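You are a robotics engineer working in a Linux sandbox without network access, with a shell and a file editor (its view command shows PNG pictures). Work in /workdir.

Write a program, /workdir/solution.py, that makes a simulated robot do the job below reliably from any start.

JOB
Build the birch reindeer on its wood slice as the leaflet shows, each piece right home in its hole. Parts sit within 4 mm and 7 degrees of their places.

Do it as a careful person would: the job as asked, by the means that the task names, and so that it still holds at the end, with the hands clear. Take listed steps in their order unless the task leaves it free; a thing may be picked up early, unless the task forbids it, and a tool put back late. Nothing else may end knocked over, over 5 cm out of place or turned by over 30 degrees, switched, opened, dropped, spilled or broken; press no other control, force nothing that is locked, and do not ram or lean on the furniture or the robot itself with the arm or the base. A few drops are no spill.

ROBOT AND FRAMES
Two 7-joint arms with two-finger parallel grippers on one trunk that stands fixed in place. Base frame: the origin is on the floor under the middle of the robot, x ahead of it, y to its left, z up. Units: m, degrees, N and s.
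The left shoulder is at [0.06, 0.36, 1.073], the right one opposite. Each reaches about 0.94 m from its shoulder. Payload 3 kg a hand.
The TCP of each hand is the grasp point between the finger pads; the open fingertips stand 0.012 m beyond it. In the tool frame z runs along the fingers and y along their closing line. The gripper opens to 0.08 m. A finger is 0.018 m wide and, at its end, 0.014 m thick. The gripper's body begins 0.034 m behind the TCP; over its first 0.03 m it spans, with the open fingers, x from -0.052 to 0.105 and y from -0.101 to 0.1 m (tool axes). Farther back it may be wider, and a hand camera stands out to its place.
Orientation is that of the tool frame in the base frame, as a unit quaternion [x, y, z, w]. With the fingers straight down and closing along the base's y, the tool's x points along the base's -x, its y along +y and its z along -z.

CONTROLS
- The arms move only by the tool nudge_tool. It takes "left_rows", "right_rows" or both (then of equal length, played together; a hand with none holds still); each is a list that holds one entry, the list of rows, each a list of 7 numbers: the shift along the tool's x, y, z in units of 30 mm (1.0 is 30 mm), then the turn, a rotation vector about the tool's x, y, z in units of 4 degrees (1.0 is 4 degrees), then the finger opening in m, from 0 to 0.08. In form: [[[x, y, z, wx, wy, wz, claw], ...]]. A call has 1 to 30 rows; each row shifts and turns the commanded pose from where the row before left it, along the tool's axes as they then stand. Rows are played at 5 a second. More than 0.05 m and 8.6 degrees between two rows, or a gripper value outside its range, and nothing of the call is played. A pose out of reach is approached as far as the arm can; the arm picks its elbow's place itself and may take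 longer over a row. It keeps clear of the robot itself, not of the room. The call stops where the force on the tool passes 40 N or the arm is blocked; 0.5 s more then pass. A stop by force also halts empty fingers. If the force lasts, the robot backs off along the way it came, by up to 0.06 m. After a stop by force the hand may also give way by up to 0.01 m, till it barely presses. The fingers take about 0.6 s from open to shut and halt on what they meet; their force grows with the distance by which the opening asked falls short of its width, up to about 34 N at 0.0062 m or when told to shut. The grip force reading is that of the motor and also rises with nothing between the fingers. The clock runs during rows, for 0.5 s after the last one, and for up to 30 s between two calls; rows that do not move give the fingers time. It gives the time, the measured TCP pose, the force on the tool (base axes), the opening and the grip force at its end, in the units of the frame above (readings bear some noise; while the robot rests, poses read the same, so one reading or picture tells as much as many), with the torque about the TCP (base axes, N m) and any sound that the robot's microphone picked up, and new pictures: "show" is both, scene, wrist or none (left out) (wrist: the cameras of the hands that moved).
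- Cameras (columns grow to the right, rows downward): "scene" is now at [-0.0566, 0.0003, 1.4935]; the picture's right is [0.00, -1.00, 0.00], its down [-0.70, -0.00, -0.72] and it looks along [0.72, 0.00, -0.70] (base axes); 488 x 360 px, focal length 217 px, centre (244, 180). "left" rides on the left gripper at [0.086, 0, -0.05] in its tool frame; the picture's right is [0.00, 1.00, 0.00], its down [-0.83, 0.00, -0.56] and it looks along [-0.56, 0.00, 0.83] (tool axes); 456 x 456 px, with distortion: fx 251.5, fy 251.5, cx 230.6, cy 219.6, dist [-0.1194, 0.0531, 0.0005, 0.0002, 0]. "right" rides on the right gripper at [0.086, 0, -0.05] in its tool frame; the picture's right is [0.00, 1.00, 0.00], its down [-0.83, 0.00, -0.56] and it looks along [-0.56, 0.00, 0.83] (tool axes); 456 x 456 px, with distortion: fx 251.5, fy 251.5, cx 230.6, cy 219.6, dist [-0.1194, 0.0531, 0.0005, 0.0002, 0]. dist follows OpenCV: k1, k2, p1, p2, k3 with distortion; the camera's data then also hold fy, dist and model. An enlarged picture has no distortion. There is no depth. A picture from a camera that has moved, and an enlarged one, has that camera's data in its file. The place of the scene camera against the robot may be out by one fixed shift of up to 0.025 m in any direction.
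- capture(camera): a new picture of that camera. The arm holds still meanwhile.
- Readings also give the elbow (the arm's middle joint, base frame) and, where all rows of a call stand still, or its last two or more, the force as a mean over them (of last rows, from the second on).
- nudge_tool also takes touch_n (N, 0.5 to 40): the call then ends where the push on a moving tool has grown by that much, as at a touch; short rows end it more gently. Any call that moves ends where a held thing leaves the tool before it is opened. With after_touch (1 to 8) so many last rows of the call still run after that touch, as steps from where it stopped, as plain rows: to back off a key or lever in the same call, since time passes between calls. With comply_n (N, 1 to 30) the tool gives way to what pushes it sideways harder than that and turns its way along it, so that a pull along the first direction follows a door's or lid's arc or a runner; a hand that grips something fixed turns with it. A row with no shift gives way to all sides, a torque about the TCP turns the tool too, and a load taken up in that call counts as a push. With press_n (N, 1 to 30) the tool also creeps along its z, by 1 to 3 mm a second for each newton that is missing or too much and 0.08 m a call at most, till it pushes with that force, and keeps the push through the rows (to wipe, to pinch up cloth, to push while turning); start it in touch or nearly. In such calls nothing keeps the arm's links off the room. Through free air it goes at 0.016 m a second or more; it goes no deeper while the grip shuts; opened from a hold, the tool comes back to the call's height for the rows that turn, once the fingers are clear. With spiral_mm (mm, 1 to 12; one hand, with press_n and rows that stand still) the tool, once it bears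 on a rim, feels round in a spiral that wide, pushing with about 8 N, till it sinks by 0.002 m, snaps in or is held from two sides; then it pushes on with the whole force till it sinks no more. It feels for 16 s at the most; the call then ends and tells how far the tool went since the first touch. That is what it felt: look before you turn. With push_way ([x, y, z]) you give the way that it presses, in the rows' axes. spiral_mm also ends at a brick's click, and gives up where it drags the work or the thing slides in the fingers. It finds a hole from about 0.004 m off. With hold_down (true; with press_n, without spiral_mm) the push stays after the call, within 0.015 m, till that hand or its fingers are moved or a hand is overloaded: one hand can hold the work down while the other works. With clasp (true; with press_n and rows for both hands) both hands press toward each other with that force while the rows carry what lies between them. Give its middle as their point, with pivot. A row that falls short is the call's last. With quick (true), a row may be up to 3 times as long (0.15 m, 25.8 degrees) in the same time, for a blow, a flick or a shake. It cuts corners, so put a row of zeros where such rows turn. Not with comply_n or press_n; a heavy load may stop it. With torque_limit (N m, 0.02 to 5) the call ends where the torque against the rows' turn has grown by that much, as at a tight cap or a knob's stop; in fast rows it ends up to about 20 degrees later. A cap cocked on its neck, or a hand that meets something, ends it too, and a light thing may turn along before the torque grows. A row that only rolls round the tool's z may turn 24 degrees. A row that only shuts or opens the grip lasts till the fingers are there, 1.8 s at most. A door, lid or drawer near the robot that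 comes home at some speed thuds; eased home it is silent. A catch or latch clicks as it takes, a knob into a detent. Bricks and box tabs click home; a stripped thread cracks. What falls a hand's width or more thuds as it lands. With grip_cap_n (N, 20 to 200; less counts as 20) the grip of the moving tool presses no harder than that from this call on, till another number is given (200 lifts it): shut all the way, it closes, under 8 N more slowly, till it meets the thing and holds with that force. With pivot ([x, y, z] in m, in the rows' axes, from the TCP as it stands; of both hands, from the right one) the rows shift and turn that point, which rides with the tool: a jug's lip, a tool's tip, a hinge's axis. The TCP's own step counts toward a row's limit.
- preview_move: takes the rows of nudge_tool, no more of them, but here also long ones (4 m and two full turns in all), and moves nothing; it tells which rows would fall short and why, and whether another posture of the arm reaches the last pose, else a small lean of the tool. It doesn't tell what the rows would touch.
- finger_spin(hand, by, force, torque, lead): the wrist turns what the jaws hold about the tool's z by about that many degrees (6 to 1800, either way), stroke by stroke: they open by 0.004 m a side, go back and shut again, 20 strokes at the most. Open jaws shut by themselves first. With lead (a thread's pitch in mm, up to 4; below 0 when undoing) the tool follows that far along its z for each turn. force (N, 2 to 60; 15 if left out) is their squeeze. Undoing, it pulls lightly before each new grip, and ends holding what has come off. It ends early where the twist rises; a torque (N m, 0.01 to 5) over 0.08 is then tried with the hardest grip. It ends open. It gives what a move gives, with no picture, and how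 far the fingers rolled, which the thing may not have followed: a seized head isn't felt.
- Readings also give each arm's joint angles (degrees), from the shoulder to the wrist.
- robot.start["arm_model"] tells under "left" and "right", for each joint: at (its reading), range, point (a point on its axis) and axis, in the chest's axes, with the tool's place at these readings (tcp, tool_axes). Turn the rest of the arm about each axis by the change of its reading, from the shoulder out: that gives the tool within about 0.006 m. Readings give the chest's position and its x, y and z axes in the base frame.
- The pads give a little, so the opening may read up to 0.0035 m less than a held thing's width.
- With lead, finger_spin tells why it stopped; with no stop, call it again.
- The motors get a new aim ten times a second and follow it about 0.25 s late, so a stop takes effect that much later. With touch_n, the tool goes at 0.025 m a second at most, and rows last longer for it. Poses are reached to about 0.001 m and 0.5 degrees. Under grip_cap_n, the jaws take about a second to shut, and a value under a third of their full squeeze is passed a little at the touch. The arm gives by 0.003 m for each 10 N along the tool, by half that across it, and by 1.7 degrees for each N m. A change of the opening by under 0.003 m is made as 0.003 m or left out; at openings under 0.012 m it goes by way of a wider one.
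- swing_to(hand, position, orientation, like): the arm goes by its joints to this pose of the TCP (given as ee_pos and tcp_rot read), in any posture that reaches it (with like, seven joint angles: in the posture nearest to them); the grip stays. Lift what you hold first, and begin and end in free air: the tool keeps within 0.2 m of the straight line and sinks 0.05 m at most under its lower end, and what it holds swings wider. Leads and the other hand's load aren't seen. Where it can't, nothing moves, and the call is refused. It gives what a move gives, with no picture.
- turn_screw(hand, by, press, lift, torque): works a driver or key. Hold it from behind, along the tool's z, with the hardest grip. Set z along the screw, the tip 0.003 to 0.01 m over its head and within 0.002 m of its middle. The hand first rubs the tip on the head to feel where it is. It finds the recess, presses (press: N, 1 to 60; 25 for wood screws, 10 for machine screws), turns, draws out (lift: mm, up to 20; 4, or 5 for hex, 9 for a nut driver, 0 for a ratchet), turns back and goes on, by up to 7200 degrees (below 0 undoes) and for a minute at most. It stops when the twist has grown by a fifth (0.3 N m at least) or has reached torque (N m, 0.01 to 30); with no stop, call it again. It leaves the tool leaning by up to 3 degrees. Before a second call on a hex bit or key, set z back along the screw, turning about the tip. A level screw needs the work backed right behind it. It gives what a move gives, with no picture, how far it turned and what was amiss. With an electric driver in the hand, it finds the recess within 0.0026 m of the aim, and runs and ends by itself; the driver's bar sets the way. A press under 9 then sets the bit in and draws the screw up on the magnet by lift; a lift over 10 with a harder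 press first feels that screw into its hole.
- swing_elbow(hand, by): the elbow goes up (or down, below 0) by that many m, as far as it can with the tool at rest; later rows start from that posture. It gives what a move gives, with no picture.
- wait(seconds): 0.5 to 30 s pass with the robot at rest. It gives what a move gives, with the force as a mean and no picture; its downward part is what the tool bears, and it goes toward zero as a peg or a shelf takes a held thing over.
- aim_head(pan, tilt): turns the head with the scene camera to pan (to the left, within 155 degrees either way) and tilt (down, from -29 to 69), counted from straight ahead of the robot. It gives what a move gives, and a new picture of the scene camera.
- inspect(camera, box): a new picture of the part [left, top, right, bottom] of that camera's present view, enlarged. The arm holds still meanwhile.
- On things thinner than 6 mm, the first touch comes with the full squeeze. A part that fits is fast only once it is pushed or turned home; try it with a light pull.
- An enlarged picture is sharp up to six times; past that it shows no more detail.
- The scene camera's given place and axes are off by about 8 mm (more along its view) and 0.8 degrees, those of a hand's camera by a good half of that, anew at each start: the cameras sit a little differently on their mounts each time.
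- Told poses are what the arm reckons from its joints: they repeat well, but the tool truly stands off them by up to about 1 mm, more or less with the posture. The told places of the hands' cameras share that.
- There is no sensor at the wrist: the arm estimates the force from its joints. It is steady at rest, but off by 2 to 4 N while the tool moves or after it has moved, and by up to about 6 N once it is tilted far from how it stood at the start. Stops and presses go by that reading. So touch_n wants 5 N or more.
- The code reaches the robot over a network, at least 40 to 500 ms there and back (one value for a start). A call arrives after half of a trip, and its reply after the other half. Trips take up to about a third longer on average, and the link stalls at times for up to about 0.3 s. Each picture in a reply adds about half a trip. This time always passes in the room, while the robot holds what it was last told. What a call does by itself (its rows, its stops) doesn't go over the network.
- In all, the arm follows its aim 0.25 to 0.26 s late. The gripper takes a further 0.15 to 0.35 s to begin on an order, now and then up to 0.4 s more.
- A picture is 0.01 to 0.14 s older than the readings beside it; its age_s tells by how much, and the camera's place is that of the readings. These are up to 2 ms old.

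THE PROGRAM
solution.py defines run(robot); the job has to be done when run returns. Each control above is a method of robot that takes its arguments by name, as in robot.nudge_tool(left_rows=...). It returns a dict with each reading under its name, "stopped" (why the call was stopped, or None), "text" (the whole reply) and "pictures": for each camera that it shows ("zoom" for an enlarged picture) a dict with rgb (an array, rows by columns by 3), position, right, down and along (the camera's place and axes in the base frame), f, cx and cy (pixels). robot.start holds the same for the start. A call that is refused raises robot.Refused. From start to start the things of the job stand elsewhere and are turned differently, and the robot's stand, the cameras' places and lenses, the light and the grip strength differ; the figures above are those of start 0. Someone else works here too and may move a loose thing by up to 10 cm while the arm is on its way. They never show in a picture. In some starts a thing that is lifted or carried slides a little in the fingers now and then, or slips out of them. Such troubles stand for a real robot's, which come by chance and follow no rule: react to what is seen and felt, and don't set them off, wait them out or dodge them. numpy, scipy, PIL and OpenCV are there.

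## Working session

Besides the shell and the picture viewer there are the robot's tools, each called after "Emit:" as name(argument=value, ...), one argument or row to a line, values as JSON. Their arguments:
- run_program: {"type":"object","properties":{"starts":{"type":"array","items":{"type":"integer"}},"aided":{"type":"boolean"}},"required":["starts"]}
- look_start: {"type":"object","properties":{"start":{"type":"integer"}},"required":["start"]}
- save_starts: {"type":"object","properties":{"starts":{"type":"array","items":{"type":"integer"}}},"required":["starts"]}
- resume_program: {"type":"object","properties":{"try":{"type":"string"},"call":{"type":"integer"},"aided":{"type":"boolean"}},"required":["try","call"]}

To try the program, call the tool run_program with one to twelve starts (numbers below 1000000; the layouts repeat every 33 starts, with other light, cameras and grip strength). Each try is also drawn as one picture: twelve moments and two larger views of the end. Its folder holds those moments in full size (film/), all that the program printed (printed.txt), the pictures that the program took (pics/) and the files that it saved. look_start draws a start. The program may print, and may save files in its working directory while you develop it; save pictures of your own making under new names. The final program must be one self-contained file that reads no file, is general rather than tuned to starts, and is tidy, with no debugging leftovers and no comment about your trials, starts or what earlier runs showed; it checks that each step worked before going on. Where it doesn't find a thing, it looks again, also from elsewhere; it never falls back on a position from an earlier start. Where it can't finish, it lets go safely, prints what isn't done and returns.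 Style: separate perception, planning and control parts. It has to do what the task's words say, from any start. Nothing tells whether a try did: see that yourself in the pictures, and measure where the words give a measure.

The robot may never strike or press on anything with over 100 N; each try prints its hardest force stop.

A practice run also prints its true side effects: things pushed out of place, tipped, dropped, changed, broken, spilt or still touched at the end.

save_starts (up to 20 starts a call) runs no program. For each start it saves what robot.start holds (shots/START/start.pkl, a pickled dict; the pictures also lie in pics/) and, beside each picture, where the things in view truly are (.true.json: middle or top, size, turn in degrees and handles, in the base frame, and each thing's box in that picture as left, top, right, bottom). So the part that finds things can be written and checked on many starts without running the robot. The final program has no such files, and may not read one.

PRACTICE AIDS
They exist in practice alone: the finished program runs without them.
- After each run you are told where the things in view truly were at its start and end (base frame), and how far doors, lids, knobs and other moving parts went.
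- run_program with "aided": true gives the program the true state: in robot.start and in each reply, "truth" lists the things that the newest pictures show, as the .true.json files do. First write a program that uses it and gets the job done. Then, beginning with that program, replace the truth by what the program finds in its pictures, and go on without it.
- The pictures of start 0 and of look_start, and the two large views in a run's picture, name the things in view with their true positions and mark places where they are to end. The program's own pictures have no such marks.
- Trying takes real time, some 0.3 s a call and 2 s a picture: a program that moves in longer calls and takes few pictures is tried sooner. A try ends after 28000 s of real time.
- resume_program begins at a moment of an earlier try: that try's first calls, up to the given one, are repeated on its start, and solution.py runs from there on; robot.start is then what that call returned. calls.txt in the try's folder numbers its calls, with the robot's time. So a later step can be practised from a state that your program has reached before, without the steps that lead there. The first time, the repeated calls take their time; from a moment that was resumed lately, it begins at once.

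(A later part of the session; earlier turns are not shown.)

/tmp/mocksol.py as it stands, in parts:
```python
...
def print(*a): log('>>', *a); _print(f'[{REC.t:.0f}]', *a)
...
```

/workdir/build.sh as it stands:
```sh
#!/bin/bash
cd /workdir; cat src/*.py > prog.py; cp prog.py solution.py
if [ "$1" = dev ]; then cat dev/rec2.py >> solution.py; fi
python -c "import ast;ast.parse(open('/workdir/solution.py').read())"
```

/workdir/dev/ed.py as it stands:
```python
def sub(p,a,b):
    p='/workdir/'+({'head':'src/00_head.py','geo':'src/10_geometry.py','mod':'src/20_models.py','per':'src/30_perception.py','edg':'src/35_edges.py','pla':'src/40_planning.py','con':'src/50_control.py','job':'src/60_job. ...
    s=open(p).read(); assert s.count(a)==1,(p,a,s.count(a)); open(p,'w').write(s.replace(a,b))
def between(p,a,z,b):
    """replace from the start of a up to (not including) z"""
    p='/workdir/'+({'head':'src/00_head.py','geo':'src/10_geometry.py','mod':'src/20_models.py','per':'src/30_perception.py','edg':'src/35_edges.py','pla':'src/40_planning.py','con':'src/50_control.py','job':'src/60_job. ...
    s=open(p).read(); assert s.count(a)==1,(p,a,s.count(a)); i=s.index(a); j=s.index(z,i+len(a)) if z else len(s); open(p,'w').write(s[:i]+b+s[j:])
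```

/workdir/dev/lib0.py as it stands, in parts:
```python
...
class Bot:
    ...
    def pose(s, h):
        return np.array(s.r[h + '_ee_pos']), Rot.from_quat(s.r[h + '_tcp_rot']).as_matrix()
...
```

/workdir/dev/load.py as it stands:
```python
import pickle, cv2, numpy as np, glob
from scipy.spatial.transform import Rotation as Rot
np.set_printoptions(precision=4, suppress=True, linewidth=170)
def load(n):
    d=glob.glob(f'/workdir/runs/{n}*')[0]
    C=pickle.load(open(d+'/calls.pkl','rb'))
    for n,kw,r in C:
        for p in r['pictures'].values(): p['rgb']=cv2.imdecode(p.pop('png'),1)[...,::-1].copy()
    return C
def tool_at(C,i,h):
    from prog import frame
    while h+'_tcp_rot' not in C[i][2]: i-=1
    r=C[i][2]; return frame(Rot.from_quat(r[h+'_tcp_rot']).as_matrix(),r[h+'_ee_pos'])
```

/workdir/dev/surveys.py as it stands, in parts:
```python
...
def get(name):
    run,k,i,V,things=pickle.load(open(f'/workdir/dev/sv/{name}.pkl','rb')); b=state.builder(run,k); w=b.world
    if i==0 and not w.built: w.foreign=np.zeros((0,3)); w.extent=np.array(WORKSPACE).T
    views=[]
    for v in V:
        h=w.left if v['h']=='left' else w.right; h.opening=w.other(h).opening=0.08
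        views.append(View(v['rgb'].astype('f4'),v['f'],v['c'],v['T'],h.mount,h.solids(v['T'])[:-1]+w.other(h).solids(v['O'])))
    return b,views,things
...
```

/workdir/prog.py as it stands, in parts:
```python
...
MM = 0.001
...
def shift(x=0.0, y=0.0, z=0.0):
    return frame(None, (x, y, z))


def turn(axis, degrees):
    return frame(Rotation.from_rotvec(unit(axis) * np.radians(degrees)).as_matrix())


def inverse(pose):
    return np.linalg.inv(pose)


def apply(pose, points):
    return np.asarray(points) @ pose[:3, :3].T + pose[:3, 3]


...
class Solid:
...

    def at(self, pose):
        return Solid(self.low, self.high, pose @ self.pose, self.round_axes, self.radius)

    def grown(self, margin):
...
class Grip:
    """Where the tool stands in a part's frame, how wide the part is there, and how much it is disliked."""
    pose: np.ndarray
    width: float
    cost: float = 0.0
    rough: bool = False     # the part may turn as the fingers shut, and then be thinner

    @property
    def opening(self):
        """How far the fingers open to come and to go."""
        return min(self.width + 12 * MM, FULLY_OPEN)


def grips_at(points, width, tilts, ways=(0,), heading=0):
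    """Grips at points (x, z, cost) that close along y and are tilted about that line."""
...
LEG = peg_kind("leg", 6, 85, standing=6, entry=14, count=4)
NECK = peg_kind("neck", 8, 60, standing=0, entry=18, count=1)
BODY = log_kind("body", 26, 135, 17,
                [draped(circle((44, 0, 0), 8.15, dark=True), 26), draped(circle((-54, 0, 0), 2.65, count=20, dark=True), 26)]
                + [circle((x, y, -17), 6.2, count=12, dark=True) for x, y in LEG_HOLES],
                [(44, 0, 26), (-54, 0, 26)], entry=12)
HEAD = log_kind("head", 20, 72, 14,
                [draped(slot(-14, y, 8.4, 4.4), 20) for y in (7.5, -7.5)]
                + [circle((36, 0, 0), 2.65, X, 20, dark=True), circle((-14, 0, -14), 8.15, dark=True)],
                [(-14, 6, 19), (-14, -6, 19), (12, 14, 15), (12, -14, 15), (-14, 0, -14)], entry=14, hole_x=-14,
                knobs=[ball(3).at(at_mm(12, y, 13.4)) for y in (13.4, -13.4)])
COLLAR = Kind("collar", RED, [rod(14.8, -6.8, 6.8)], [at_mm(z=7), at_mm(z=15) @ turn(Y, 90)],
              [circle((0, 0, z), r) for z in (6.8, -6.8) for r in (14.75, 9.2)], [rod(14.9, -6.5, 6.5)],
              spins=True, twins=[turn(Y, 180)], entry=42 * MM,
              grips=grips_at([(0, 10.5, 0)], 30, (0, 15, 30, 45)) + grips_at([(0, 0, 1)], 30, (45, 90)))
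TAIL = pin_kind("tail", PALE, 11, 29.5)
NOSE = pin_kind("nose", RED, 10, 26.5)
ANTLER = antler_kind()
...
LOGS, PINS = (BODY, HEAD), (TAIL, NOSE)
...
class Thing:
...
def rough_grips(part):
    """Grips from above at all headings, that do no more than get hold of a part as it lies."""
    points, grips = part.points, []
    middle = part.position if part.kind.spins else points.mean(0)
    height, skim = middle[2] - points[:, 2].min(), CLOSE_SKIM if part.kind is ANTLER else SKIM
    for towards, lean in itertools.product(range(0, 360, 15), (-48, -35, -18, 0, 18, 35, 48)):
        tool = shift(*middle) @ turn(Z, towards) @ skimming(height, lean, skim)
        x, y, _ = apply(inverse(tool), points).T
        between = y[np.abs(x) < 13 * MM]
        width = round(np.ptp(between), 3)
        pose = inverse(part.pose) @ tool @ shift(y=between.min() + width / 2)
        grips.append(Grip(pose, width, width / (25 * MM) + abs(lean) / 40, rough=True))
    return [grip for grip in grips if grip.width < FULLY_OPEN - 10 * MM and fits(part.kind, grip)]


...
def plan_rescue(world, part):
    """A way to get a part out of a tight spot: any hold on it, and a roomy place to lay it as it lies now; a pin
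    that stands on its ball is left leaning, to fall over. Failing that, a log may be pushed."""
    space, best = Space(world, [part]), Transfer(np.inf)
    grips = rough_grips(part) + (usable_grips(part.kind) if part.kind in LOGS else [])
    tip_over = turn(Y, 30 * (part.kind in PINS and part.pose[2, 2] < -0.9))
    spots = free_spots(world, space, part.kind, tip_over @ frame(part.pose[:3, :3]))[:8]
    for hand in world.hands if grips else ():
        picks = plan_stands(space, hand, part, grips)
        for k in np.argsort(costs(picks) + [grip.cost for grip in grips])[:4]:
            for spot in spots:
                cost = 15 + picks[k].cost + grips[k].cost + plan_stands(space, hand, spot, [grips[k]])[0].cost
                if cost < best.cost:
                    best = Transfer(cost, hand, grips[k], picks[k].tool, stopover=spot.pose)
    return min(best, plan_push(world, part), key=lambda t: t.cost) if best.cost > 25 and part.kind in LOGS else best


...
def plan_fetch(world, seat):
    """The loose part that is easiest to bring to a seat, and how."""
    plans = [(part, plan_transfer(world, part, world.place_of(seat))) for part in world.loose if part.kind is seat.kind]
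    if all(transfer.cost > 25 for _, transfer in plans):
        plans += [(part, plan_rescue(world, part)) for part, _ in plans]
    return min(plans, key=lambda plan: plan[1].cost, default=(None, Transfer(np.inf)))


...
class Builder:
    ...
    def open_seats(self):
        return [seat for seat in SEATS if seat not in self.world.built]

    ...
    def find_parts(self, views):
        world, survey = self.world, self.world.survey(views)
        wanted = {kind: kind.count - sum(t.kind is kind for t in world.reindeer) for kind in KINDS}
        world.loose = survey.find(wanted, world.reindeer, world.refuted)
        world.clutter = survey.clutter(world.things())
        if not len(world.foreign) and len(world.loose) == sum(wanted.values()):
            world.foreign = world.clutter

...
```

```bash
cd /workdir && export OMP_NUM_THREADS=1 && python - <<'E'
import sys; sys.path.insert(0,'dev')
from ed import *
sub('mod','''    """Grips from above at all headings, that do no more than get hold of a part as it lies."""
    points, grips = part.points, []
    middle = part.position if part.kind.spins else points.mean(0)
''','''    """Grips from above at all headings, that do no more than get hold of a part as it lies."""
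    points, grips = part.points, []
    middle = part.tip - 3 * MM * Z if part.on_its_ball else part.position if part.kind.spins else points.mean(0)
''')
sub('mod','''        x, y, _ = apply(inverse(tool), points).T
        between = y[np.abs(x) < 13 * MM]
''','''        x, y, z = apply(inverse(tool), points).T
        between = y[(np.abs(x) < 13 * MM) & (z < 13 * MM)]
''')
sub('mod','''    def at(self, pose):
        return Thing(self.kind, pose @ self.pose)
''','''    @property
    def on_its_ball(self):
        return self.kind in PINS and self.pose[2, 2] < -0.9

    def at(self, pose):
        return Thing(self.kind, pose @ self.pose)
''')
sub('pla',"turn(Y, 30 * (part.kind in PINS and part.pose[2, 2] < -0.9))","turn(Y, 30 * part.on_its_ball)")
E
./build.sh dev; cat > /tmp/t.py <<'E'
import sys; sys.path.insert(0,'/workdir/dev')
from surveys import *
b,views,things=get('031_start101_1'); w=b.world; b.find_parts(views)
t=[t for t in w.loose if t.kind is TAIL][0]; seat=b.open_seats[0]; S.LOG.clear()
t.pose=shift(0.82,0.172,w.table)@TAIL.rests[1]
print(len(rough_grips(t)),sorted({round(x.width,3) for x in rough_grips(t)}))
plan_fetch(w,seat); print('\n'.join(S.LOG))
for k in (BODY,HEAD,LEG,NECK,COLLAR,NOSE,ANTLER):
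    print(k.name,[(len(g:=rough_grips(Thing(k,r))),round(min([x.width for x in g],default=0),3)) for r in k.rests])
E
python /tmp/t.py
```

```text
168 [np.float64(0.005), np.float64(0.007), np.float64(0.009), np.float64(0.01), np.float64(0.011), np.float64(0.012)]
   0.0 plan_rescue tail left 17.3 tilt 0 grip [  0.08  -0.02 -26.5 ] R (5.1s)
   0.0 plan_fetch tail left 17.3 tilt 0 grip [  0.08  -0.02 -26.5 ] R (9.8s)
body [(18, np.float64(0.052)), (18, np.float64(0.052)), (0, 0), (0, 0)]
head [(30, np.float64(0.04)), (30, np.float64(0.04)), (0, 0), (0, 0)]
leg [(48, np.float64(0.011)), (98, np.float64(0.011))]
neck [(168, np.float64(0.016)), (152, np.float64(0.016))]
collar [(168, np.float64(0.03)), (168, np.float64(0.014))]
nose [(168, np.float64(0.019)), (136, np.float64(0.005)), (148, np.float64(0.019))]
antler [(110, np.float64(0.004)), (98, np.float64(0.012)), (98, np.float64(0.012))]
```

```bash
cd /workdir && python dev/state.py 031_start115 27
```

```text
resume at call 660 add antler
```

Emit:
resume_program(
  try="031_start115",
  call=660,
)

```text
start 115: the program ran to its end; ended at 1309 s after 190 calls; force stops 0; side effects: none; picture: runs/034_start115/film.png
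truly, at the start (base frame, m): small birch slice middle [0.806, 0.137, 0.752], turned 83.0 degrees; thin birch leg middle [0.638, 0.469, 0.788], turned -88.0 degrees; thin birch leg middle [0.698, 0.47, 0.788], turned -88.0 degrees; thin birch leg middle [0.64, 0.414, 0.788], turned -88.0 degrees; thin birch leg middle [0.7, 0.415, 0.788], turned -88.0 degrees; reindeer body middle [0.852, -0.081, 0.761], turned 104.0 degrees; thick birch neck middle [0.691, 0.07, 0.77], turned 123.0 degrees; red collar ring middle [0.643, 0.029, 0.747], turned -68.0 degrees; reindeer head middle [0.822, 0.303, 0.757], turned 61.0 degrees; brown antler middle [0.772, -0.126, 0.781], turned 7.0 degrees; brown antler middle [0.767, -0.081, 0.781], turned 7.0 degrees; red nose middle [0.704, 0.257, 0.758], turned 130.0 degrees; white pompom tail middle [0.676, 0.134, 0.76], turned 164.0 degrees; leg block middle [0.67, 0.415, 0.75], turned -88.0 degrees; boxwood pick middle [0.668, 0.56, 0.773], turned -90.0 degrees; boxwood pick middle [0.746, 0.56, 0.773], turned -90.0 degrees
truly, at the end (base frame, m): small birch slice middle [0.806, 0.137, 0.752], turned 84.0 degrees; thin birch leg middle [0.8, 0.18, 0.792], turned 54.0 degrees; thin birch leg middle [0.822, 0.177, 0.792], turned -142.0 degrees; thin birch leg middle [0.791, 0.096, 0.792], turned 86.0 degrees; thin birch leg middle [0.812, 0.094, 0.792], turned 86.0 degrees; reindeer body middle [0.806, 0.137, 0.844], turned 83.0 degrees; thick birch neck middle [0.801, 0.092, 0.878], turned 112.0 degrees; red collar ring middle [0.8, 0.093, 0.873], turned 165.0 degrees; reindeer head middle [0.798, 0.076, 0.91], turned 82.0 degrees; brown antler middle [0.773, 0.089, 0.947], turned 171.0 degrees; brown antler middle [0.824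, 0.083, 0.948], turned -8.0 degrees; red nose middle [0.793, 0.038, 0.902], turned 169.0 degrees; white pompom tail middle [0.812, 0.191, 0.868], turned 172.0 degrees; boxwood pick middle [0.668, 0.56, 0.773], turned -90.0 degrees; leg block middle [0.67, 0.415, 0.75], turned -89.0 degrees; brass candle cup middle [0.647, 0.635, 0.756], turned -90.0 degrees
[1175] The antler is in.
[1274] The nose is in.
[1309] The reindeer is built, and every piece was seen in its place.
real 250s cpu 26s calls 191 pics 33
```

```bash
cd /workdir && ./build.sh dev
```

```text
(no output)
```

Emit:
run_program(
  starts=[142,143,144,146,147,149,150],
)

```text
start 142: the program ran to its end; ended at 1044 s after 674 calls; force stops 0; side effects: none; picture: runs/035_start142/film.png
truly, at the start (base frame, m): small birch slice middle [0.724, 0.093, 0.752], turned -100.0 degrees; thin birch leg middle [0.632, 0.408, 0.788], turned -89.0 degrees; thin birch leg middle [0.692, 0.409, 0.788], turned -89.0 degrees; thin birch leg middle [0.632, 0.353, 0.788], turned -89.0 degrees; thin birch leg middle [0.692, 0.354, 0.788], turned -89.0 degrees; reindeer body middle [0.6, -0.105, 0.761], turned 82.0 degrees; thick birch neck middle [0.575, 0.359, 0.77], turned -111.0 degrees; red collar ring middle [0.652, 0.244, 0.747], turned -165.0 degrees; reindeer head middle [0.763, 0.355, 0.757], turned 71.0 degrees; brown antler middle [0.719, -0.205, 0.781], turned -13.0 degrees; brown antler middle [0.729, -0.161, 0.781], turned -13.0 degrees; red nose middle [0.814, -0.187, 0.758], turned 132.0 degrees; white pompom tail middle [0.75, 0.27, 0.76], turned 4.0 degrees; antler block middle [0.718, -0.131, 0.75], turned -13.0 degrees; boxwood pick middle [0.618, 0.51,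 0.773], turned -90.0 degrees; leg block middle [0.662, 0.354, 0.75], turned -89.0 degrees
truly, at the end (base frame, m): small birch slice middle [0.725, 0.093, 0.752], turned -99.0 degrees; thin birch leg middle [0.742, 0.133, 0.792], turned -69.0 degrees; thin birch leg middle [0.721, 0.136, 0.792], turned -174.0 degrees; thin birch leg middle [0.707, 0.054, 0.792], turned -70.0 degrees; thin birch leg middle [0.728, 0.05, 0.792], turned -114.0 degrees; reindeer body middle [0.725, 0.093, 0.844], turned 81.0 degrees; thick birch neck middle [0.718, 0.048, 0.878], turned -115.0 degrees; red collar ring middle [0.718, 0.049, 0.873], turned -159.0 degrees; reindeer head middle [0.717, 0.031, 0.909], turned 80.0 degrees; brown antler middle [0.694, 0.041, 0.948], turned 170.0 degrees; brown antler middle [0.745, 0.032, 0.946], turned -10.0 degrees; red nose middle [0.71, -0.006, 0.899], turned -14.0 degrees; white pompom tail middle [0.733, 0.147, 0.868], turned 10.0 degrees; boxwood pick middle [0.618, 0.51, 0.773], turned -90.0 degrees; brass candle cup middle [0.597, 0.585, 0.756], turned -90.0 degrees; boxwood pick middle [0.696, 0.51, 0.773], turned -90.0 degrees
[244] The leg is in.
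[302] The leg is in.
[356] The leg is in.
[423] The leg is in.
[477] The body is in.
[535] The neck is in.
[604] The tail is in.
[664] The collar is in.
[718] The head is in.
[787] The antler is in.
[855] The antler is in.
[1004] The nose is in.
[1044] The reindeer is built, and every piece was seen in its place.
real 1129s cpu 118s calls 672 pics 126

start 143: the program ran to its end; ended at 1112 s after 714 calls; force stops 0; side effects: none; picture: runs/035_start143/film.png
truly, at the start (base frame, m): small birch slice middle [0.749, -0.045, 0.752], turned -93.0 degrees; thin birch leg middle [0.628, 0.224, 0.788], turned -88.0 degrees; thin birch leg middle [0.688, 0.226, 0.788], turned -88.0 degrees; thin birch leg middle [0.63, 0.17, 0.788], turned -88.0 degrees; thin birch leg middle [0.69, 0.171, 0.788], turned -88.0 degrees; reindeer body middle [0.593, -0.308, 0.761], turned -85.0 degrees; thick birch neck middle [0.632, -0.024, 0.77], turned -117.0 degrees; red collar ring middle [0.628, 0.06, 0.747], turned 176.0 degrees; reindeer head middle [0.602, -0.129, 0.757], turned -91.0 degrees; brown antler middle [0.754, -0.323, 0.781], turned -14.0 degrees; brown antler middle [0.765, -0.279, 0.781], turned -14.0 degrees; red nose middle [0.679, -0.187, 0.758], turned 72.0 degrees; white pompom tail middle [0.772, 0.141, 0.76], turned 95.0 degrees; leg block middle [0.66, 0.17, 0.75], turned -88.0 degrees; boxwood pick middle [0.618, 0.36, 0.773], turned -90.0 degrees; boxwood pick middle [0.696, 0.36, 0.773], turned -90.0 degrees
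truly, at the end (base frame, m): small birch slice middle [0.749, -0.045, 0.752], turned -93.0 degrees; thin birch leg middle [0.74, -0.003, 0.792], turned 165.0 degrees; thin birch leg middle [0.736, -0.087, 0.792], turned 58.0 degrees; thin birch leg middle [0.758, -0.088, 0.792], turned -122.0 degrees; thin birch leg middle [0.762, -0.004, 0.792], turned 57.0 degrees; reindeer body middle [0.749, -0.046, 0.844], turned 87.0 degrees; thick birch neck middle [0.747, -0.091, 0.878], turned -47.0 degrees; red collar ring middle [0.748, -0.09, 0.873], turned 142.0 degrees; reindeer head middle [0.747, -0.108, 0.909], turned 88.0 degrees; brown antler middle [0.773, -0.104, 0.947], turned -2.0 degrees; brown antler middle [0.721, -0.102, 0.947], turned 177.0 degrees; red nose middle [0.745, -0.145, 0.899], turned 20.0 degrees; white pompom tail middle [0.752, 0.008, 0.868], turned 96.0 degrees; brass candle cup middle [0.597, 0.505, 0.756], turned -90.0 degrees; brass candle cup middle [0.597, 0.435, 0.756], turned -90.0 degrees; brass candle cup middle [0.597, 0.575, 0.756], turned -90.0 degrees
[225] The leg is in.
[284] The leg is in.
[343] The leg is in.
[396] The leg is in.
[452] The body is in.
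[506] The neck is in.
[526] Setback: the tail is not where it was.
[757] The tail is in.
[819] The collar is in.
[879] The head is in.
[940] The antler is in.
[1005] The antler is in.
[1080] The nose is in.
[1112] The reindeer is built, and every piece was seen in its place.
real 1185s cpu 159s calls 715 pics 136

start 144: the program ran to its end; ended at 1257 s after 775 calls; force stops 0; side effects: none; picture: runs/035_start144/film.png
truly, at the start (base frame, m): small birch slice middle [0.753, 0.04, 0.752], turned 172.0 degrees; thin birch leg middle [0.681, 0.359, 0.788], turned -70.0 degrees; thin birch leg middle [0.737, 0.38, 0.788], turned -70.0 degrees; thin birch leg middle [0.7, 0.308, 0.788], turned -70.0 degrees; thin birch leg middle [0.756, 0.329, 0.788], turned -70.0 degrees; reindeer body middle [0.633, -0.193, 0.761], turned -90.0 degrees; thick birch neck middle [0.63, 0.137, 0.77], turned -100.0 degrees; red collar ring middle [0.598, 0.359, 0.747], turned -119.0 degrees; reindeer head middle [0.611, 0.022, 0.757], turned 89.0 degrees; brown antler middle [0.753, -0.261, 0.781], turned 3.0 degrees; brown antler middle [0.751, -0.216, 0.781], turned 3.0 degrees; red nose middle [0.79, -0.112, 0.758], turned 127.0 degrees; white pompom tail middle [0.849, -0.184, 0.76], turned -138.0 degrees; boxwood pick middle [0.668, 0.46, 0.773], turned -90.0 degrees; leg block middle [0.728, 0.318, 0.75], turned -70.0 degrees; antler block middle [0.732, -0.19, 0.75], turned 3.0 degrees
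truly, at the end (base frame, m): small birch slice middle [0.753, 0.04, 0.752], turned 172.0 degrees; thin birch leg middle [0.71, 0.036, 0.792], turned -103.0 degrees; thin birch leg middle [0.796, 0.045, 0.792], turned -165.0 degrees; thin birch leg middle [0.793, 0.023, 0.792], turned 75.0 degrees; thin birch leg middle [0.713, 0.057, 0.792], turned -98.0 degrees; reindeer body middle [0.753, 0.04, 0.844], turned -8.0 degrees; thick birch neck middle [0.709, 0.047, 0.878], turned -126.0 degrees; red collar ring middle [0.709, 0.048, 0.873], turned -112.0 degrees; reindeer head middle [0.693, 0.05, 0.91], turned -8.0 degrees; brown antler middle [0.706, 0.074, 0.947], turned 82.0 degrees; brown antler middle [0.699, 0.023, 0.948], turned -98.0 degrees; red nose middle [0.656, 0.055, 0.903], turned -107.0 degrees; white pompom tail middle [0.807, 0.032, 0.868], turned -117.0 degrees; boxwood pick middle [0.668, 0.46, 0.773], turned -90.0 degrees; brass candle cup middle [0.647, 0.535, 0.756], turned -90.0 degrees; brass candle cup middle [0.647, 0.605, 0.756], turned -90.0 degrees
[250] The leg is in.
[279] Setback: the leg is no longer in the left hand.
[443] The leg is in.
[504] The leg is in.
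[561] The leg is in.
[622] The body is in.
[682] The neck is in.
[806] The tail is in.
[874] The collar is in.
[935] The head is in.
[1004] The antler is in.
[1071] The antler is in.
[1216] The nose is in.
[1257] The reindeer is built, and every piece was seen in its place.
real 1285s cpu 132s calls 773 pics 146

start 146: the program ran to its end; ended at 1266 s after 746 calls; force stops 0; side effects: none; picture: runs/035_start146/film.png
truly, at the start (base frame, m): small birch slice middle [0.734, 0.005, 0.752], turned 77.0 degrees; thin birch leg middle [0.6, 0.317, 0.788], turned -97.0 degrees; thin birch leg middle [0.659, 0.31, 0.788], turned -97.0 degrees; thin birch leg middle [0.593, 0.263, 0.788], turned -97.0 degrees; thin birch leg middle [0.653, 0.255, 0.788], turned -97.0 degrees; reindeer body middle [0.604, -0.222, 0.761], turned -89.0 degrees; thick birch neck middle [0.666, 0.146, 0.77], turned 109.0 degrees; red collar ring middle [0.8, 0.189, 0.747], turned -79.0 degrees; reindeer head middle [0.605, 0.02, 0.757], turned -88.0 degrees; brown antler middle [0.701, -0.29, 0.781], turned -2.0 degrees; brown antler middle [0.702, -0.245, 0.781], turned -2.0 degrees; red nose middle [0.829, -0.205, 0.758], turned -94.0 degrees; white pompom tail middle [0.604, -0.062, 0.76], turned -167.0 degrees; boxwood pick middle [0.618, 0.41, 0.773], turned -90.0 degrees; leg block middle [0.623, 0.259, 0.75], turned -97.0 degrees; boxwood pick middle [0.696, 0.41, 0.773], turned -90.0 degrees
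truly, at the end (base frame, m): small birch slice middle [0.734, 0.005, 0.752], turned 78.0 degrees; thin birch leg middle [0.715, -0.034, 0.792], turned 133.0 degrees; thin birch leg middle [0.736, -0.038, 0.792], turned 42.0 degrees; thin birch leg middle [0.754, 0.044, 0.792], turned -171.0 degrees; thin birch leg middle [0.733, 0.049, 0.792], turned -81.0 degrees; reindeer body middle [0.735, 0.005, 0.844], turned 78.0 degrees; thick birch neck middle [0.725, -0.039, 0.878], turned -58.0 degrees; red collar ring middle [0.726, -0.039, 0.873], turned 133.0 degrees; reindeer head middle [0.723, -0.057, 0.909], turned 78.0 degrees; brown antler middle [0.7, -0.046, 0.947], turned 168.0 degrees; brown antler middle [0.75, -0.056, 0.946], turned -11.0 degrees; red nose middle [0.715, -0.093, 0.899], turned 173.0 degrees; white pompom tail middle [0.747, 0.058, 0.868], turned 61.0 degrees; boxwood pick middle [0.618, 0.41, 0.773], turned -90.0 degrees; brass candle cup middle [0.597, 0.485, 0.756], turned -90.0 degrees; brass candle cup middle [0.597, 0.555, 0.756], turned -90.0 degrees
[254] The leg is in.
[319] The leg is in.
[381] The leg is in.
[442] The leg is in.
[510] The body is in.
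[574] The neck is in.
[670] The tail is in.
[745] The collar is in.
[818] The head is in.
[888] The antler is in.
[970] The antler is in.
[1176] The nose is in.
[1266] The reindeer is built, and every piece was seen in its place.
real 1332s cpu 131s calls 747 pics 134

start 147: the program ran to its end; ended at 1202 s after 650 calls; force stops 0; side effects: none; picture: runs/035_start147/film.png
truly, at the start (base frame, m): small birch slice middle [0.763, 0.094, 0.752], turned -14.0 degrees; thin birch leg middle [0.582, 0.435, 0.788], turned -94.0 degrees; thin birch leg middle [0.641, 0.431, 0.788], turned -94.0 degrees; thin birch leg middle [0.578, 0.38, 0.788], turned -94.0 degrees; thin birch leg middle [0.637, 0.376, 0.788], turned -94.0 degrees; reindeer body middle [0.608, -0.132, 0.761], turned -85.0 degrees; thick birch neck middle [0.845, 0.237, 0.77], turned -32.0 degrees; red collar ring middle [0.58, 0.264, 0.747], turned 162.0 degrees; reindeer head middle [0.591, 0.128, 0.757], turned -75.0 degrees; brown antler middle [0.704, -0.182, 0.781], turned -13.0 degrees; brown antler middle [0.714, -0.138, 0.781], turned -13.0 degrees; red nose middle [0.808, -0.089, 0.758], turned 138.0 degrees; white pompom tail middle [0.546, -0.203, 0.76], turned 41.0 degrees; antler block middle [0.702, -0.108, 0.75], turned -13.0 degrees; leg block middle [0.608, 0.378, 0.75], turned -94.0 degrees; boxwood pick middle [0.618, 0.51, 0.773], turned -90.0 degrees
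truly, at the end (base frame, m): small birch slice middle [0.763, 0.094, 0.752], turned -14.0 degrees; thin birch leg middle [0.801, 0.073, 0.792], turned 85.0 degrees; thin birch leg middle [0.806, 0.095, 0.792], turned 136.0 degrees; thin birch leg middle [0.725, 0.115, 0.792], turned -134.0 degrees; thin birch leg middle [0.72, 0.094, 0.792], turned -119.0 degrees; reindeer body middle [0.763, 0.094, 0.844], turned -14.0 degrees; thick birch neck middle [0.719, 0.105, 0.878], turned -47.0 degrees; red collar ring middle [0.72, 0.105, 0.873], turned 137.0 degrees; reindeer head middle [0.704, 0.108, 0.91], turned -14.0 degrees; brown antler middle [0.719, 0.131, 0.948], turned 76.0 degrees; brown antler middle [0.707, 0.081, 0.947], turned -103.0 degrees; red nose middle [0.668, 0.117, 0.903], turned -131.0 degrees; white pompom tail middle [0.815, 0.081, 0.868], turned 57.0 degrees; boxwood pick middle [0.618, 0.51, 0.773], turned -90.0 degrees; brass candle cup middle [0.597, 0.585, 0.756], turned -90.0 degrees; boxwood pick middle [0.696, 0.51, 0.773], turned -90.0 degrees
[266] The leg is in.
[339] The leg is in.
[411] The leg is in.
[486] The leg is in.
[552] The body is in.
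[618] The neck is in.
[736] The tail is in.
[812] The collar is in.
[900] The head is in.
[982] The antler is in.
[1074] The antler is in.
[1156] The nose is in.
[1202] The reindeer is built, and every piece was seen in its place.
real 1203s cpu 107s calls 651 pics 123

start 149: the program ran to its end; ended at 2099 s after 1211 calls; force stops 0; side effects: none; picture: runs/035_start149/film.png
truly, at the start (base frame, m): small birch slice middle [0.769, 0.052, 0.752], turned 159.0 degrees; thin birch leg middle [0.627, 0.31, 0.788], turned -88.0 degrees; thin birch leg middle [0.687, 0.313, 0.788], turned -88.0 degrees; thin birch leg middle [0.629, 0.255, 0.788], turned -88.0 degrees; thin birch leg middle [0.689, 0.258, 0.788], turned -88.0 degrees; reindeer body middle [0.589, -0.225, 0.761], turned -83.0 degrees; thick birch neck middle [0.77, 0.314, 0.77], turned 99.0 degrees; red collar ring middle [0.561, 0.26, 0.747], turned 174.0 degrees; reindeer head middle [0.616, 0.048, 0.757], turned -62.0 degrees; brown antler middle [0.749, -0.233, 0.781], turned 8.0 degrees; brown antler middle [0.742, -0.189, 0.781], turned 8.0 degrees; red nose middle [0.814, -0.169, 0.758], turned -60.0 degrees; white pompom tail middle [0.685, -0.315, 0.76], turned -104.0 degrees; antler block middle [0.721, -0.164, 0.75], turned 8.0 degrees; boxwood pick middle [0.618, 0.41, 0.773], turned -90.0 degrees; leg block middle [0.659, 0.256, 0.75], turned -88.0 degrees
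truly, at the end (base frame, m): small birch slice middle [0.769, 0.052, 0.752], turned 159.0 degrees; thin birch leg middle [0.805, 0.027, 0.793], turned 25.0 degrees; thin birch leg middle [0.726, 0.056, 0.792], turned -112.0 degrees; thin birch leg middle [0.733, 0.077, 0.792], turned -107.0 degrees; thin birch leg middle [0.792, 0.071, 0.77], turned 57.0 degrees; reindeer body middle [0.589, -0.225, 0.761], turned -83.0 degrees; thick birch neck middle [0.77, 0.314, 0.77], turned 99.0 degrees; red collar ring middle [0.561, 0.26, 0.747], turned 174.0 degrees; reindeer head middle [0.616, 0.048, 0.757], turned -62.0 degrees; brown antler middle [0.749, -0.233, 0.781], turned 8.0 degrees; brown antler middle [0.742, -0.189, 0.781], turned 8.0 degrees; red nose middle [0.814, -0.169, 0.758], turned -60.0 degrees; white pompom tail middle [0.685, -0.315, 0.76], turned -104.0 degrees; boxwood pick middle [0.618, 0.41, 0.773], turned -90.0 degrees; brass candle cup middle [0.597, 0.485, 0.756], turned -90.0 degrees; brass candle cup middle [0.597, 0.555, 0.756], turned -90.0 degrees
[270] The leg is in.
[332] The leg is in.
[370] Setback: the leg is no longer in the left hand.
[475] Setback: the leg is no longer in the left hand.
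[752] Setback: the leg does not go into its hole.
[933] The leg is in.
[956] Setback: the leg is not where it was.
[1053] Setback: the leg is not where it was.
[1162] Setback: the leg is not where it was.
[1264] Setback: the leg is not where it was.
[1375] Setback: the leg is not where it was.
[1475] Setback: the leg is not where it was.
[1582] Setback: the leg is not where it was.
[1678] Setback: the leg is not where it was.
[1790] Setback: the leg is not where it was.
[1888] Setback: the leg is not where it was.
[1997] Setback: the leg is not where it was.
[2090] Setback: the leg is not where it was.
[2099] Not done: leg, body, neck, tail, collar, head, antler, antler, nose
real 1761s cpu 232s calls 1212 pics 254

start 150: the program ran to its end; ended at 1176 s after 643 calls; force stops 0; side effects: none; picture: runs/035_start150/film.png
truly, at the start (base frame, m): small birch slice middle [0.733, -0.065, 0.752], turned -84.0 degrees; thin birch leg middle [0.587, 0.264, 0.788], turned -74.0 degrees; thin birch leg middle [0.645, 0.28, 0.788], turned -74.0 degrees; thin birch leg middle [0.602, 0.211, 0.788], turned -74.0 degrees; thin birch leg middle [0.66, 0.227, 0.788], turned -74.0 degrees; reindeer body middle [0.618, -0.273, 0.761], turned -93.0 degrees; thick birch neck middle [0.784, 0.219, 0.77], turned 63.0 degrees; red collar ring middle [0.656, 0.085, 0.747], turned 28.0 degrees; reindeer head middle [0.592, -0.074, 0.757], turned -89.0 degrees; brown antler middle [0.726, -0.342, 0.781], turned 2.0 degrees; brown antler middle [0.724, -0.297, 0.781], turned 2.0 degrees; red nose middle [0.594, -0.155, 0.758], turned -168.0 degrees; white pompom tail middle [0.799, -0.357, 0.76], turned -54.0 degrees; boxwood pick middle [0.618, 0.36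, 0.773], turned -90.0 degrees; boxwood pick middle [0.696, 0.36, 0.773], turned -90.0 degrees; leg block middle [0.631, 0.219, 0.75], turned -74.0 degrees
truly, at the end (base frame, m): small birch slice middle [0.733, -0.065, 0.752], turned -84.0 degrees; thin birch leg middle [0.727, -0.108, 0.792], turned -98.0 degrees; thin birch leg middle [0.74, -0.022, 0.792], turned 83.0 degrees; thin birch leg middle [0.718, -0.024, 0.792], turned -53.0 degrees; thin birch leg middle [0.749, -0.105, 0.792], turned 82.0 degrees; reindeer body middle [0.734, -0.065, 0.844], turned -84.0 degrees; thick birch neck middle [0.729, -0.02, 0.878], turned -19.0 degrees; red collar ring middle [0.729, -0.021, 0.873], turned 19.0 degrees; reindeer head middle [0.727, -0.004, 0.91], turned -83.0 degrees; brown antler middle [0.703, -0.016, 0.947], turned -173.0 degrees; brown antler middle [0.754, -0.01, 0.947], turned 6.0 degrees; red nose middle [0.723, 0.033, 0.902], turned 4.0 degrees; white pompom tail middle [0.739, -0.119, 0.868], turned -2.0 degrees; brass candle cup middle [0.597, 0.505, 0.756], turned -90.0 degrees; brass candle cup middle [0.597, 0.435, 0.756], turned -90.0 degrees; brass candle cup middle [0.597, 0.575, 0.756], turned -90.0 degrees
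[269] The leg is in.
[343] The leg is in.
[415] The leg is in.
[484] The leg is in.
[550] The body is in.
[619] The neck is in.
[707] The tail is in.
[781] The collar is in.
[852] The head is in.
[937] The antler is in.
[1028] The antler is in.
[1127] The nose is in.
[1176] The reindeer is built, and every piece was seen in its place.
real 1157s cpu 104s calls 644 pics 116
```

```bash
cd /workdir && awk '$1>340 && $1<1270' runs/035_start149/log.txt | grep -v -E "glide at|home_in|slice (GUIDE|\?)|SLID" | cut -c1-330 | sed -e 's/ body\[.*//' | head -120
```

```text
 352.0 measure #37 leg STANDING x2 sup 0.75 n215 d [0.4 0.8 0.8] [ 0.  -0.2 -0. ] 
 359.9 take width 11.8 
 361.6 -- S6 call 205 put_in leg
 361.6 plan_peek [ 0.03 -0.03 14.  ] tilt 15 
 370.0    !! 209 ['stopped in row 3 (left hand): the held thing left the tool; the commanded pose is now the measured one']
 370.0 >> Setback: the leg is no longer in the left hand.
 370.0 -- S7 call 209 take_stock
 424.9 find slice[768  52 764]153 
 424.9 plan_review [array([-0.06, -0.25,  0.17]), array([-0.2 ,  0.11,  0.22])] 
 437.7 measure #40 leg SEATED x2 sup 0.09 n204 d [-0.3 -0.2  0. ] [-0.5  0.4  0. ] 
 437.7 measure #41 leg SEATED x2 sup 0.87 n214 d [-0.1 -0.2  0.1] [-0.3  0.2  0. ] 
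 437.7 check leg proud 0.1 twist -0.0 
 437.7 measure #42 leg SEATED x2 sup 0.81 n185 d [0.2 0.1 0.3] [-0.5  0.8 -0. ] 
 437.7 check leg proud 0.2 twist -0.0 
 437.7 find head[615  48 754]118 collar[560 261 747]0 nose[ 813 -169  766]0 antler block[ 721 -165  760]8
 437.7 -- S8 call 253 add leg
 437.7 plan_fetch leg left 0.3 tilt 15 grip [ 0.   0.  31.5]  (1.8s)
 465.7 measure #43 leg STANDING x2 sup 0.74 n215 d [ 0.9 -0.3  1.4] [-0.1 -0.2  0. ] 
 473.4 take width 12.2 
 475.4    !! 270 ['stopped in row 6 (left hand): the held thing left the tool; the commanded pose is now the measured one']
 475.4 >> Setback: the leg is no longer in the left hand.
 475.4 -- S9 call 270 take_stock
 540.7 find slice[769  52 764]154 
 540.7 plan_review [array([-0.26, -0.05,  0.17]), array([ 0.  , -0.09,  0.31])] 
 557.1 measure #46 leg SEATED x2 sup 0.25 n210 d [-0.6 -0.6 -1.9] [-0.4  1.2 -0. ] 
 557.1 measure #47 leg SEATED x2 sup 0.78 n215 d [-0.1  0.   0. ] [-0.2  0.   0. ] 
 557.1 check leg proud 0.1 twist 0.0 
 557.1 measure #48 leg SEATED x2 sup 0.83 n214 d [ 0.1 -0.1  0.1] [-0.2 -0.   0. ] 
 557.1 check leg proud 0.2 twist -0.0 
 557.1 find head[616  48 754]117 collar[559 262 747]0 nose[ 813 -169  766]0 antler block[ 721 -165  760]7 tail[ 686 -317  769]0
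 557.1 -- S10 call 319 add leg
 557.1 plan_fetch leg left 0.3 tilt 15 grip [ 0.   0.  31.5]  (1.9s)
 573.9 measure #49 leg STANDING x2 sup 0.76 n215 d [0.7 0.1 1.3] [-0.1 -0.2 -0. ] 
 581.6 take width 11.8 
 583.5 -- S11 call 332 put_in leg
 583.5 plan_peek [ 0.08  0.03 14.  ] tilt 15 
 600.1 side_views eye-tip [array([  26., -245.,   95.])] 
 600.1 measure #52 leg LOAD x2 sup 0.64 n195 d [ 0.5 -0.1  2.1] [-0.   0.1  0. ] 
 600.1 line_up arm err [-0.6  2.   0.8] tip [19.17 -0.2  73.78] mouth [804.25  27.1  763.66] 
 609.8 slide_in False 
 617.1 plan_peek [ 0.05 -0.07 14.  ] tilt 15 
 628.5 side_views eye-tip [array([  26., -245.,   95.])] 
 628.5 measure #55 leg LOAD x2 sup 0.65 n195 d [1.1 0.1 2.6] [-0.  -0.2  0. ] 
 628.5 line_up arm err [-0.3  2.1  1.2] tip [19.57 -0.14 76.8 ] mouth [804.4   27.37 763.46] 
 637.7 slide_in False 
 645.2 plan_peek [ 0.01 -0.07 14.  ] tilt 15 
 656.5 side_views eye-tip [array([  27., -245.,   94.])] 
 656.5 measure #58 leg LOAD x2 sup 0.66 n199 d [-0.3 -0.  -0.6] [ 0.1 -0.1 -0. ] 
 656.5 line_up arm err [0.3 0.8 0.8] tip [18.83 -0.25 76.48] mouth [804.59  27.48 763.48] 
 666.4 slide_in False 
 673.9 plan_peek [ 0.01  0.01 14.  ] tilt 15 
 685.4 side_views eye-tip [array([  26., -245.,   95.])] 
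 685.4 measure #61 leg LOAD x2 sup 0.66 n198 d [ 0.3  0.2 -0.3] [-0.4 -0.4  0.2] 
 685.4 line_up arm err [0.3 0.7 0.6] tip [18.44  0.28 76.47] mouth [804.51  27.12 763.47] (1.6s)
 694.8 slide_in False 
 702.1 plan_peek [ 0.03  0.04 14.  ] tilt 14 
 713.6 side_views eye-tip [array([  26., -245.,   95.])] 
 713.6 measure #64 leg LOAD x2 sup 0.65 n199 d [-0.4 -0.3  0.8] [ 0.7 -0.4 -0.4] 
 713.6 line_up arm err [1.1 0.4 0.4] tip [17.54 -0.63 77.43] mouth [805.02  27.03 763.13] (1.6s)
 723.0 slide_in False 
 730.4 plan_peek [ 0.04  0.06 14.  ] tilt 14 
 742.2 side_views eye-tip [array([  26., -245.,   94.])] 
 742.2 measure #67 leg LOAD x2 sup 0.66 n198 d [-0.3  0.1 -0.3] [-0.2 -1.2  0.1] 
 742.2 line_up arm err [0.2 0.2 0.9] tip [16.52 -0.34 77.22] mouth [804.62  26.89 763.25] (1.6s)
 751.9 slide_in False 
 751.9 >> Setback: the leg does not go into its hole.
 751.9 -- S12 call 437 take_stock
 759.2 -- S13 call 441 put_down
 776.6 side_views eye-tip [array([-120., -214.,   94.])] (1.6s)
 776.6 measure #68 leg LOAD x2 sup 0.65 n200 d [ 1.9  0.  -0.9] [ 0.1  1.3 -0. ] 
 790.0    !! 457 ["stopped in row 11 (left hand): the force on the tool changed by as much as was asked; the commanded pose now lies on the row's line, as far along as the tool got"]
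 851.8 find slice[769  52 764]153 
 851.8 plan_review [array([ 0.04, -0.22,  0.21]), array([-0.23,  0.  ,  0.22])] 
 864.2 measure #71 leg SEATED x2 sup 0.17 n199 d [-1.4  0.4 -5. ] [ 0.3 -0.4 -0. ] 
 864.2 measure #72 leg SEATED x2 sup 0.79 n213 d [ 0.   0.1 -0. ] [ 0.2 -0.   0. ] 
 864.2 check leg proud 0.1 twist 0.0 
 864.2 measure #73 leg SEATED x2 sup 0.84 n211 d [-0. -0.  0.] [ 0.1 -0.2 -0. ] 
 864.2 check leg proud 0.2 twist 0.0 
 864.2 find head[615  49 754]117 antler block[ 721 -164  760]8 collar[560 261 747]0 nose[ 814 -169  766]0 tail[ 685 -316  769]0
 864.2 -- S14 call 504 add leg
 864.2 plan_fetch leg left 0.3 tilt 15 grip [ 0.   0.  31.5]  (2.0s)
 891.7 measure #74 leg STANDING x2 sup 0.75 n215 d [ 0.1 -0.7  1.2] [ 0.1 -0.2 -0. ] 
 899.4 take width 12.2 
 901.1 -- S15 call 521 put_in leg
 901.1 plan_peek [ 0.03  0.12 14.  ] tilt 15 
 917.8 side_views eye-tip [array([  26., -245.,   94.])] 
 917.8 measure #77 leg LOAD x2 sup 0.72 n202 d [-0.8 -0.2 -0. ] [-0.   0.1  0. ] 
 917.8 line_up arm err [0.1 0.3 1.2] tip [18.15 -0.12 71.69] mouth [804.72  27.21 763.69] (1.7s)
 928.8 slide_in True 
 932.8 measure #78 leg SEATED x2 sup 0.81 n209 d [-1.   0.5  0.6] [-0.3 -0.1  0. ] 
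 932.8 check leg proud 0.6 twist 0.0 
 932.8 >> The leg is in.
 932.8 -- S16 call 542 add leg
 932.8 plan_fetch leg right 1.2 tilt 30 grip [ 0.   0.  31.5]  
 956.4 measure #79 leg FALLEN x2 sup 0.28 n266 d [-4.8  0.1 -4.1] [-1.3 -2.3 -1.2] 
 956.4 >> Setback: the leg is not where it was.
 956.4 -- S17 call 555 take_stock
1019.8 find slice[768  52 764]153 
1019.8 plan_review [array([-0.18, -0.19,  0.17]), array([-0.2 ,  0.11,  0.22])] 
1033.8 measure #82 leg SEATED x2 sup 0.08 n178 d [-0.1  1.8  0.1] [ 0.6  0.1 -0. ] 
1033.8 measure #83 leg SEATED x2 sup 0.84 n214 d [ 0. -0. -0.] [-0.  -0.2 -0. ] 
1033.8 check leg proud 0.1 twist 0.0 
1033.8 measure #84 leg SEATED x2 sup 0.77 n185 d [0. 0. 0.] [ 0.  -0.1  0. ] 
1033.8 check leg proud 0.3 twist 0.0 
1033.8 measure #85 leg SEATED x2 sup 0.84 n208 d [ 0.1  0.  -0.3] [ 0.2  0.3 -0. ] 
1033.8 check leg proud 0.3 twist 0.0 
1033.8 find head[615  49 754]117 collar[560 262 747]0 antler block[ 721 -165  760]8 nose[ 813 -169  766]0 leg block[659 256 760]93 tail[ 686 -316  769]0
1033.8 -- S18 call 604 add leg
1033.8 plan_fetch leg right 1.2 tilt 11 grip [ 0.   0.  31.5]  
1052.7 measure #86 leg FALLEN x2 sup 0.10 n259 d [ 0.4 -1.3 -1.6] [ 1.1  0.4 -0.2] 
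1052.7 >> Setback: the leg is not where it was.
1052.7 -- S19 call 612 take_stock
1122.8 find slice[769  51 764]154 
1122.8 plan_review [array([-0.26, -0.05,  0.17]), array([-0.  ,  0.22,  0.22])] 
1136.7 measure #89 leg SEATED x2 sup 0.31 n212 d [-1.6 -0.7  0.8] [ 0.8  0.2 -0. ] 
1136.7 measure #90 leg SEATED x2 sup 0.76 n183 d [-0.   0.1  0.1] [-0.1  0.2  0. ] 
1136.7 check leg proud 0.2 twist 0.0 
1136.7 measure #91 leg SEATED x2 sup 0.79 n212 d [-0. -0.  0.] [0. 0. 0.] 
1136.7 check leg proud 0.3 twist 0.0 
1136.7 measure #92 leg SEATED x2 sup 0.84 n209 d [ 0.1 -0.1 -0.1] [-0.1 -0.1  0. ] 
```

View /workdir/runs/035_start149/film.png

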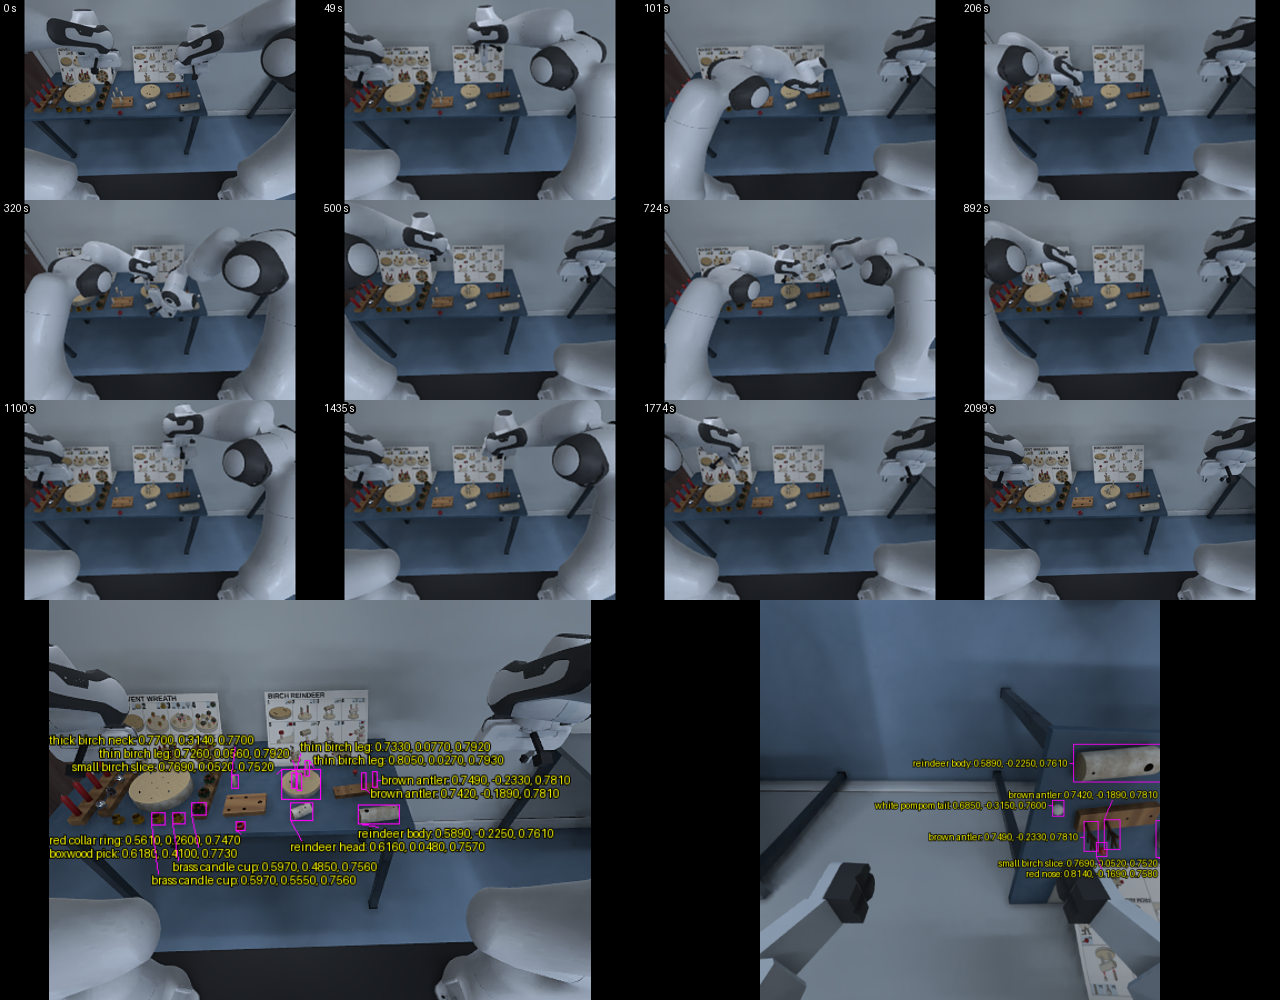

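```bash
cd /workdir && export OMP_NUM_THREADS=1 && cat dev/vmeas.py | head -20; awk '$1>598 && $1<612' runs/035_start149/log.txt | cut -c1-200; grep " find " runs/035_start149/log.txt | grep -o -E "^ *[0-9.]+|leg\[[^]]*\][-0-9!]*" | tr '\n' ' ' | cut -c1-900; python dev/vmeas.py 035_start149 380 50 51 52 66 77
```

```text
"""vmeas.py run size idx...: pictures of measurements with the fitted edges."""
import sys,glob; sys.path.insert(0,'dev'); sys.path.insert(0,'.')
from load import *
def tiles(run,size,ids,dots=True):
    C=load(run); M,_=pickle.load(open(glob.glob(f'runs/{run}*')[0]+'/meas.pkl','rb')); out=[]
    for i in ids:
        for v in M[i]['views']:
            im=C[v['pic']][2]['pictures']['zoom']['rgb'][...,::-1]; k=size/len(im); im=cv2.resize(im,(size,size),interpolation=cv2.INTER_CUBIC)
            if dots:
                for p in (v['dots']+.5)*k-.5: cv2.circle(im,tuple(int(c*4) for c in p),4,(0,255,0),-1,cv2.LINE_AA,2)
            cv2.putText(im,f"#{i} {M[i]['name']} {M[i]['support']:.2f} p{v['pic']}",(3,14),0,0.45,(0,255,255),1,cv2.LINE_AA); out.append(im)
    return out
def save(T,cols):
    T=T+[T[0]*0]*(-len(T)%cols); cv2.imwrite('/tmp/w.png',np.vstack([np.hstack(T[i:i+cols]) for i in range(0,len(T),cols)]))
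if __name__=='__main__':
    size=int(sys.argv[2]); T=tiles(sys.argv[1],size,map(int,sys.argv[3:])); save(T,min(len(T),1600//size))
 600.1 side_views eye-tip [array([  26., -245.,   95.])] 
 600.1 measure #50 slice GUIDE x1 sup 0.51 n130 d [-0.5  1.1 -0.1] [ 0.4 -0.1 -0.8] 
 600.1 measure #51 slice ? x1 sup 0.68 n294 d [ 0.8 -2.7 -1.1] [-0.   0.   0.2] 
 600.1 measure #52 leg LOAD x2 sup 0.64 n195 d [ 0.5 -0.1  2.1] [-0.   0.1  0. ] 
 600.1 line_up arm err [-0.6  2.   0.8] tip [19.17 -0.2  73.78] mouth [804.25  27.1  763.66] 
 605.4 home_in miss [ 0.36  0.4  -0.09] 0.27 
 607.3 glide at [ 1.7 -1.2  0. ] lag [ 0.9 -0.9  6.7] F [-1.2, 1.1, 8.2] w 10.6 
 609.8 slide_in False 
  57.0  152.8 leg[689 258 788]0 leg[627 255 788]0 leg[686 313 788]0 leg[626 311 788]0  424.9  437.7 leg[626 311 788]0 leg[756 106 826]128!  540.7  557.1 leg[627 310 788]0 leg[754 109 821]119!  851.8  864.2 leg[626 310 788]0 leg[755 107 827]119! 1019.8 1033.8 leg[ 596 -181  809]116! 1122.8 1136.7 leg[ 598 -182  812]94! 1229.1 1243.4 leg[ 612 -273  805]-79! 1336.7 1352.1 leg[755 110 819]97! 1441.6 1457.1 leg[ 610 -268  820]-89! 1544.9 1558.7 leg[ 601 -190  820]103! 1644.7 1658.9 leg[ 606 -271  811]-133! 1748.4 1763.8 leg[614  67 784]100! 1854.5 1870.7 leg[ 603 -232  820]-95! 1958.8 1972.6 leg[ 598 -186  811]110! 2060.4 2075.0 leg[628  31 787]-141! 
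```

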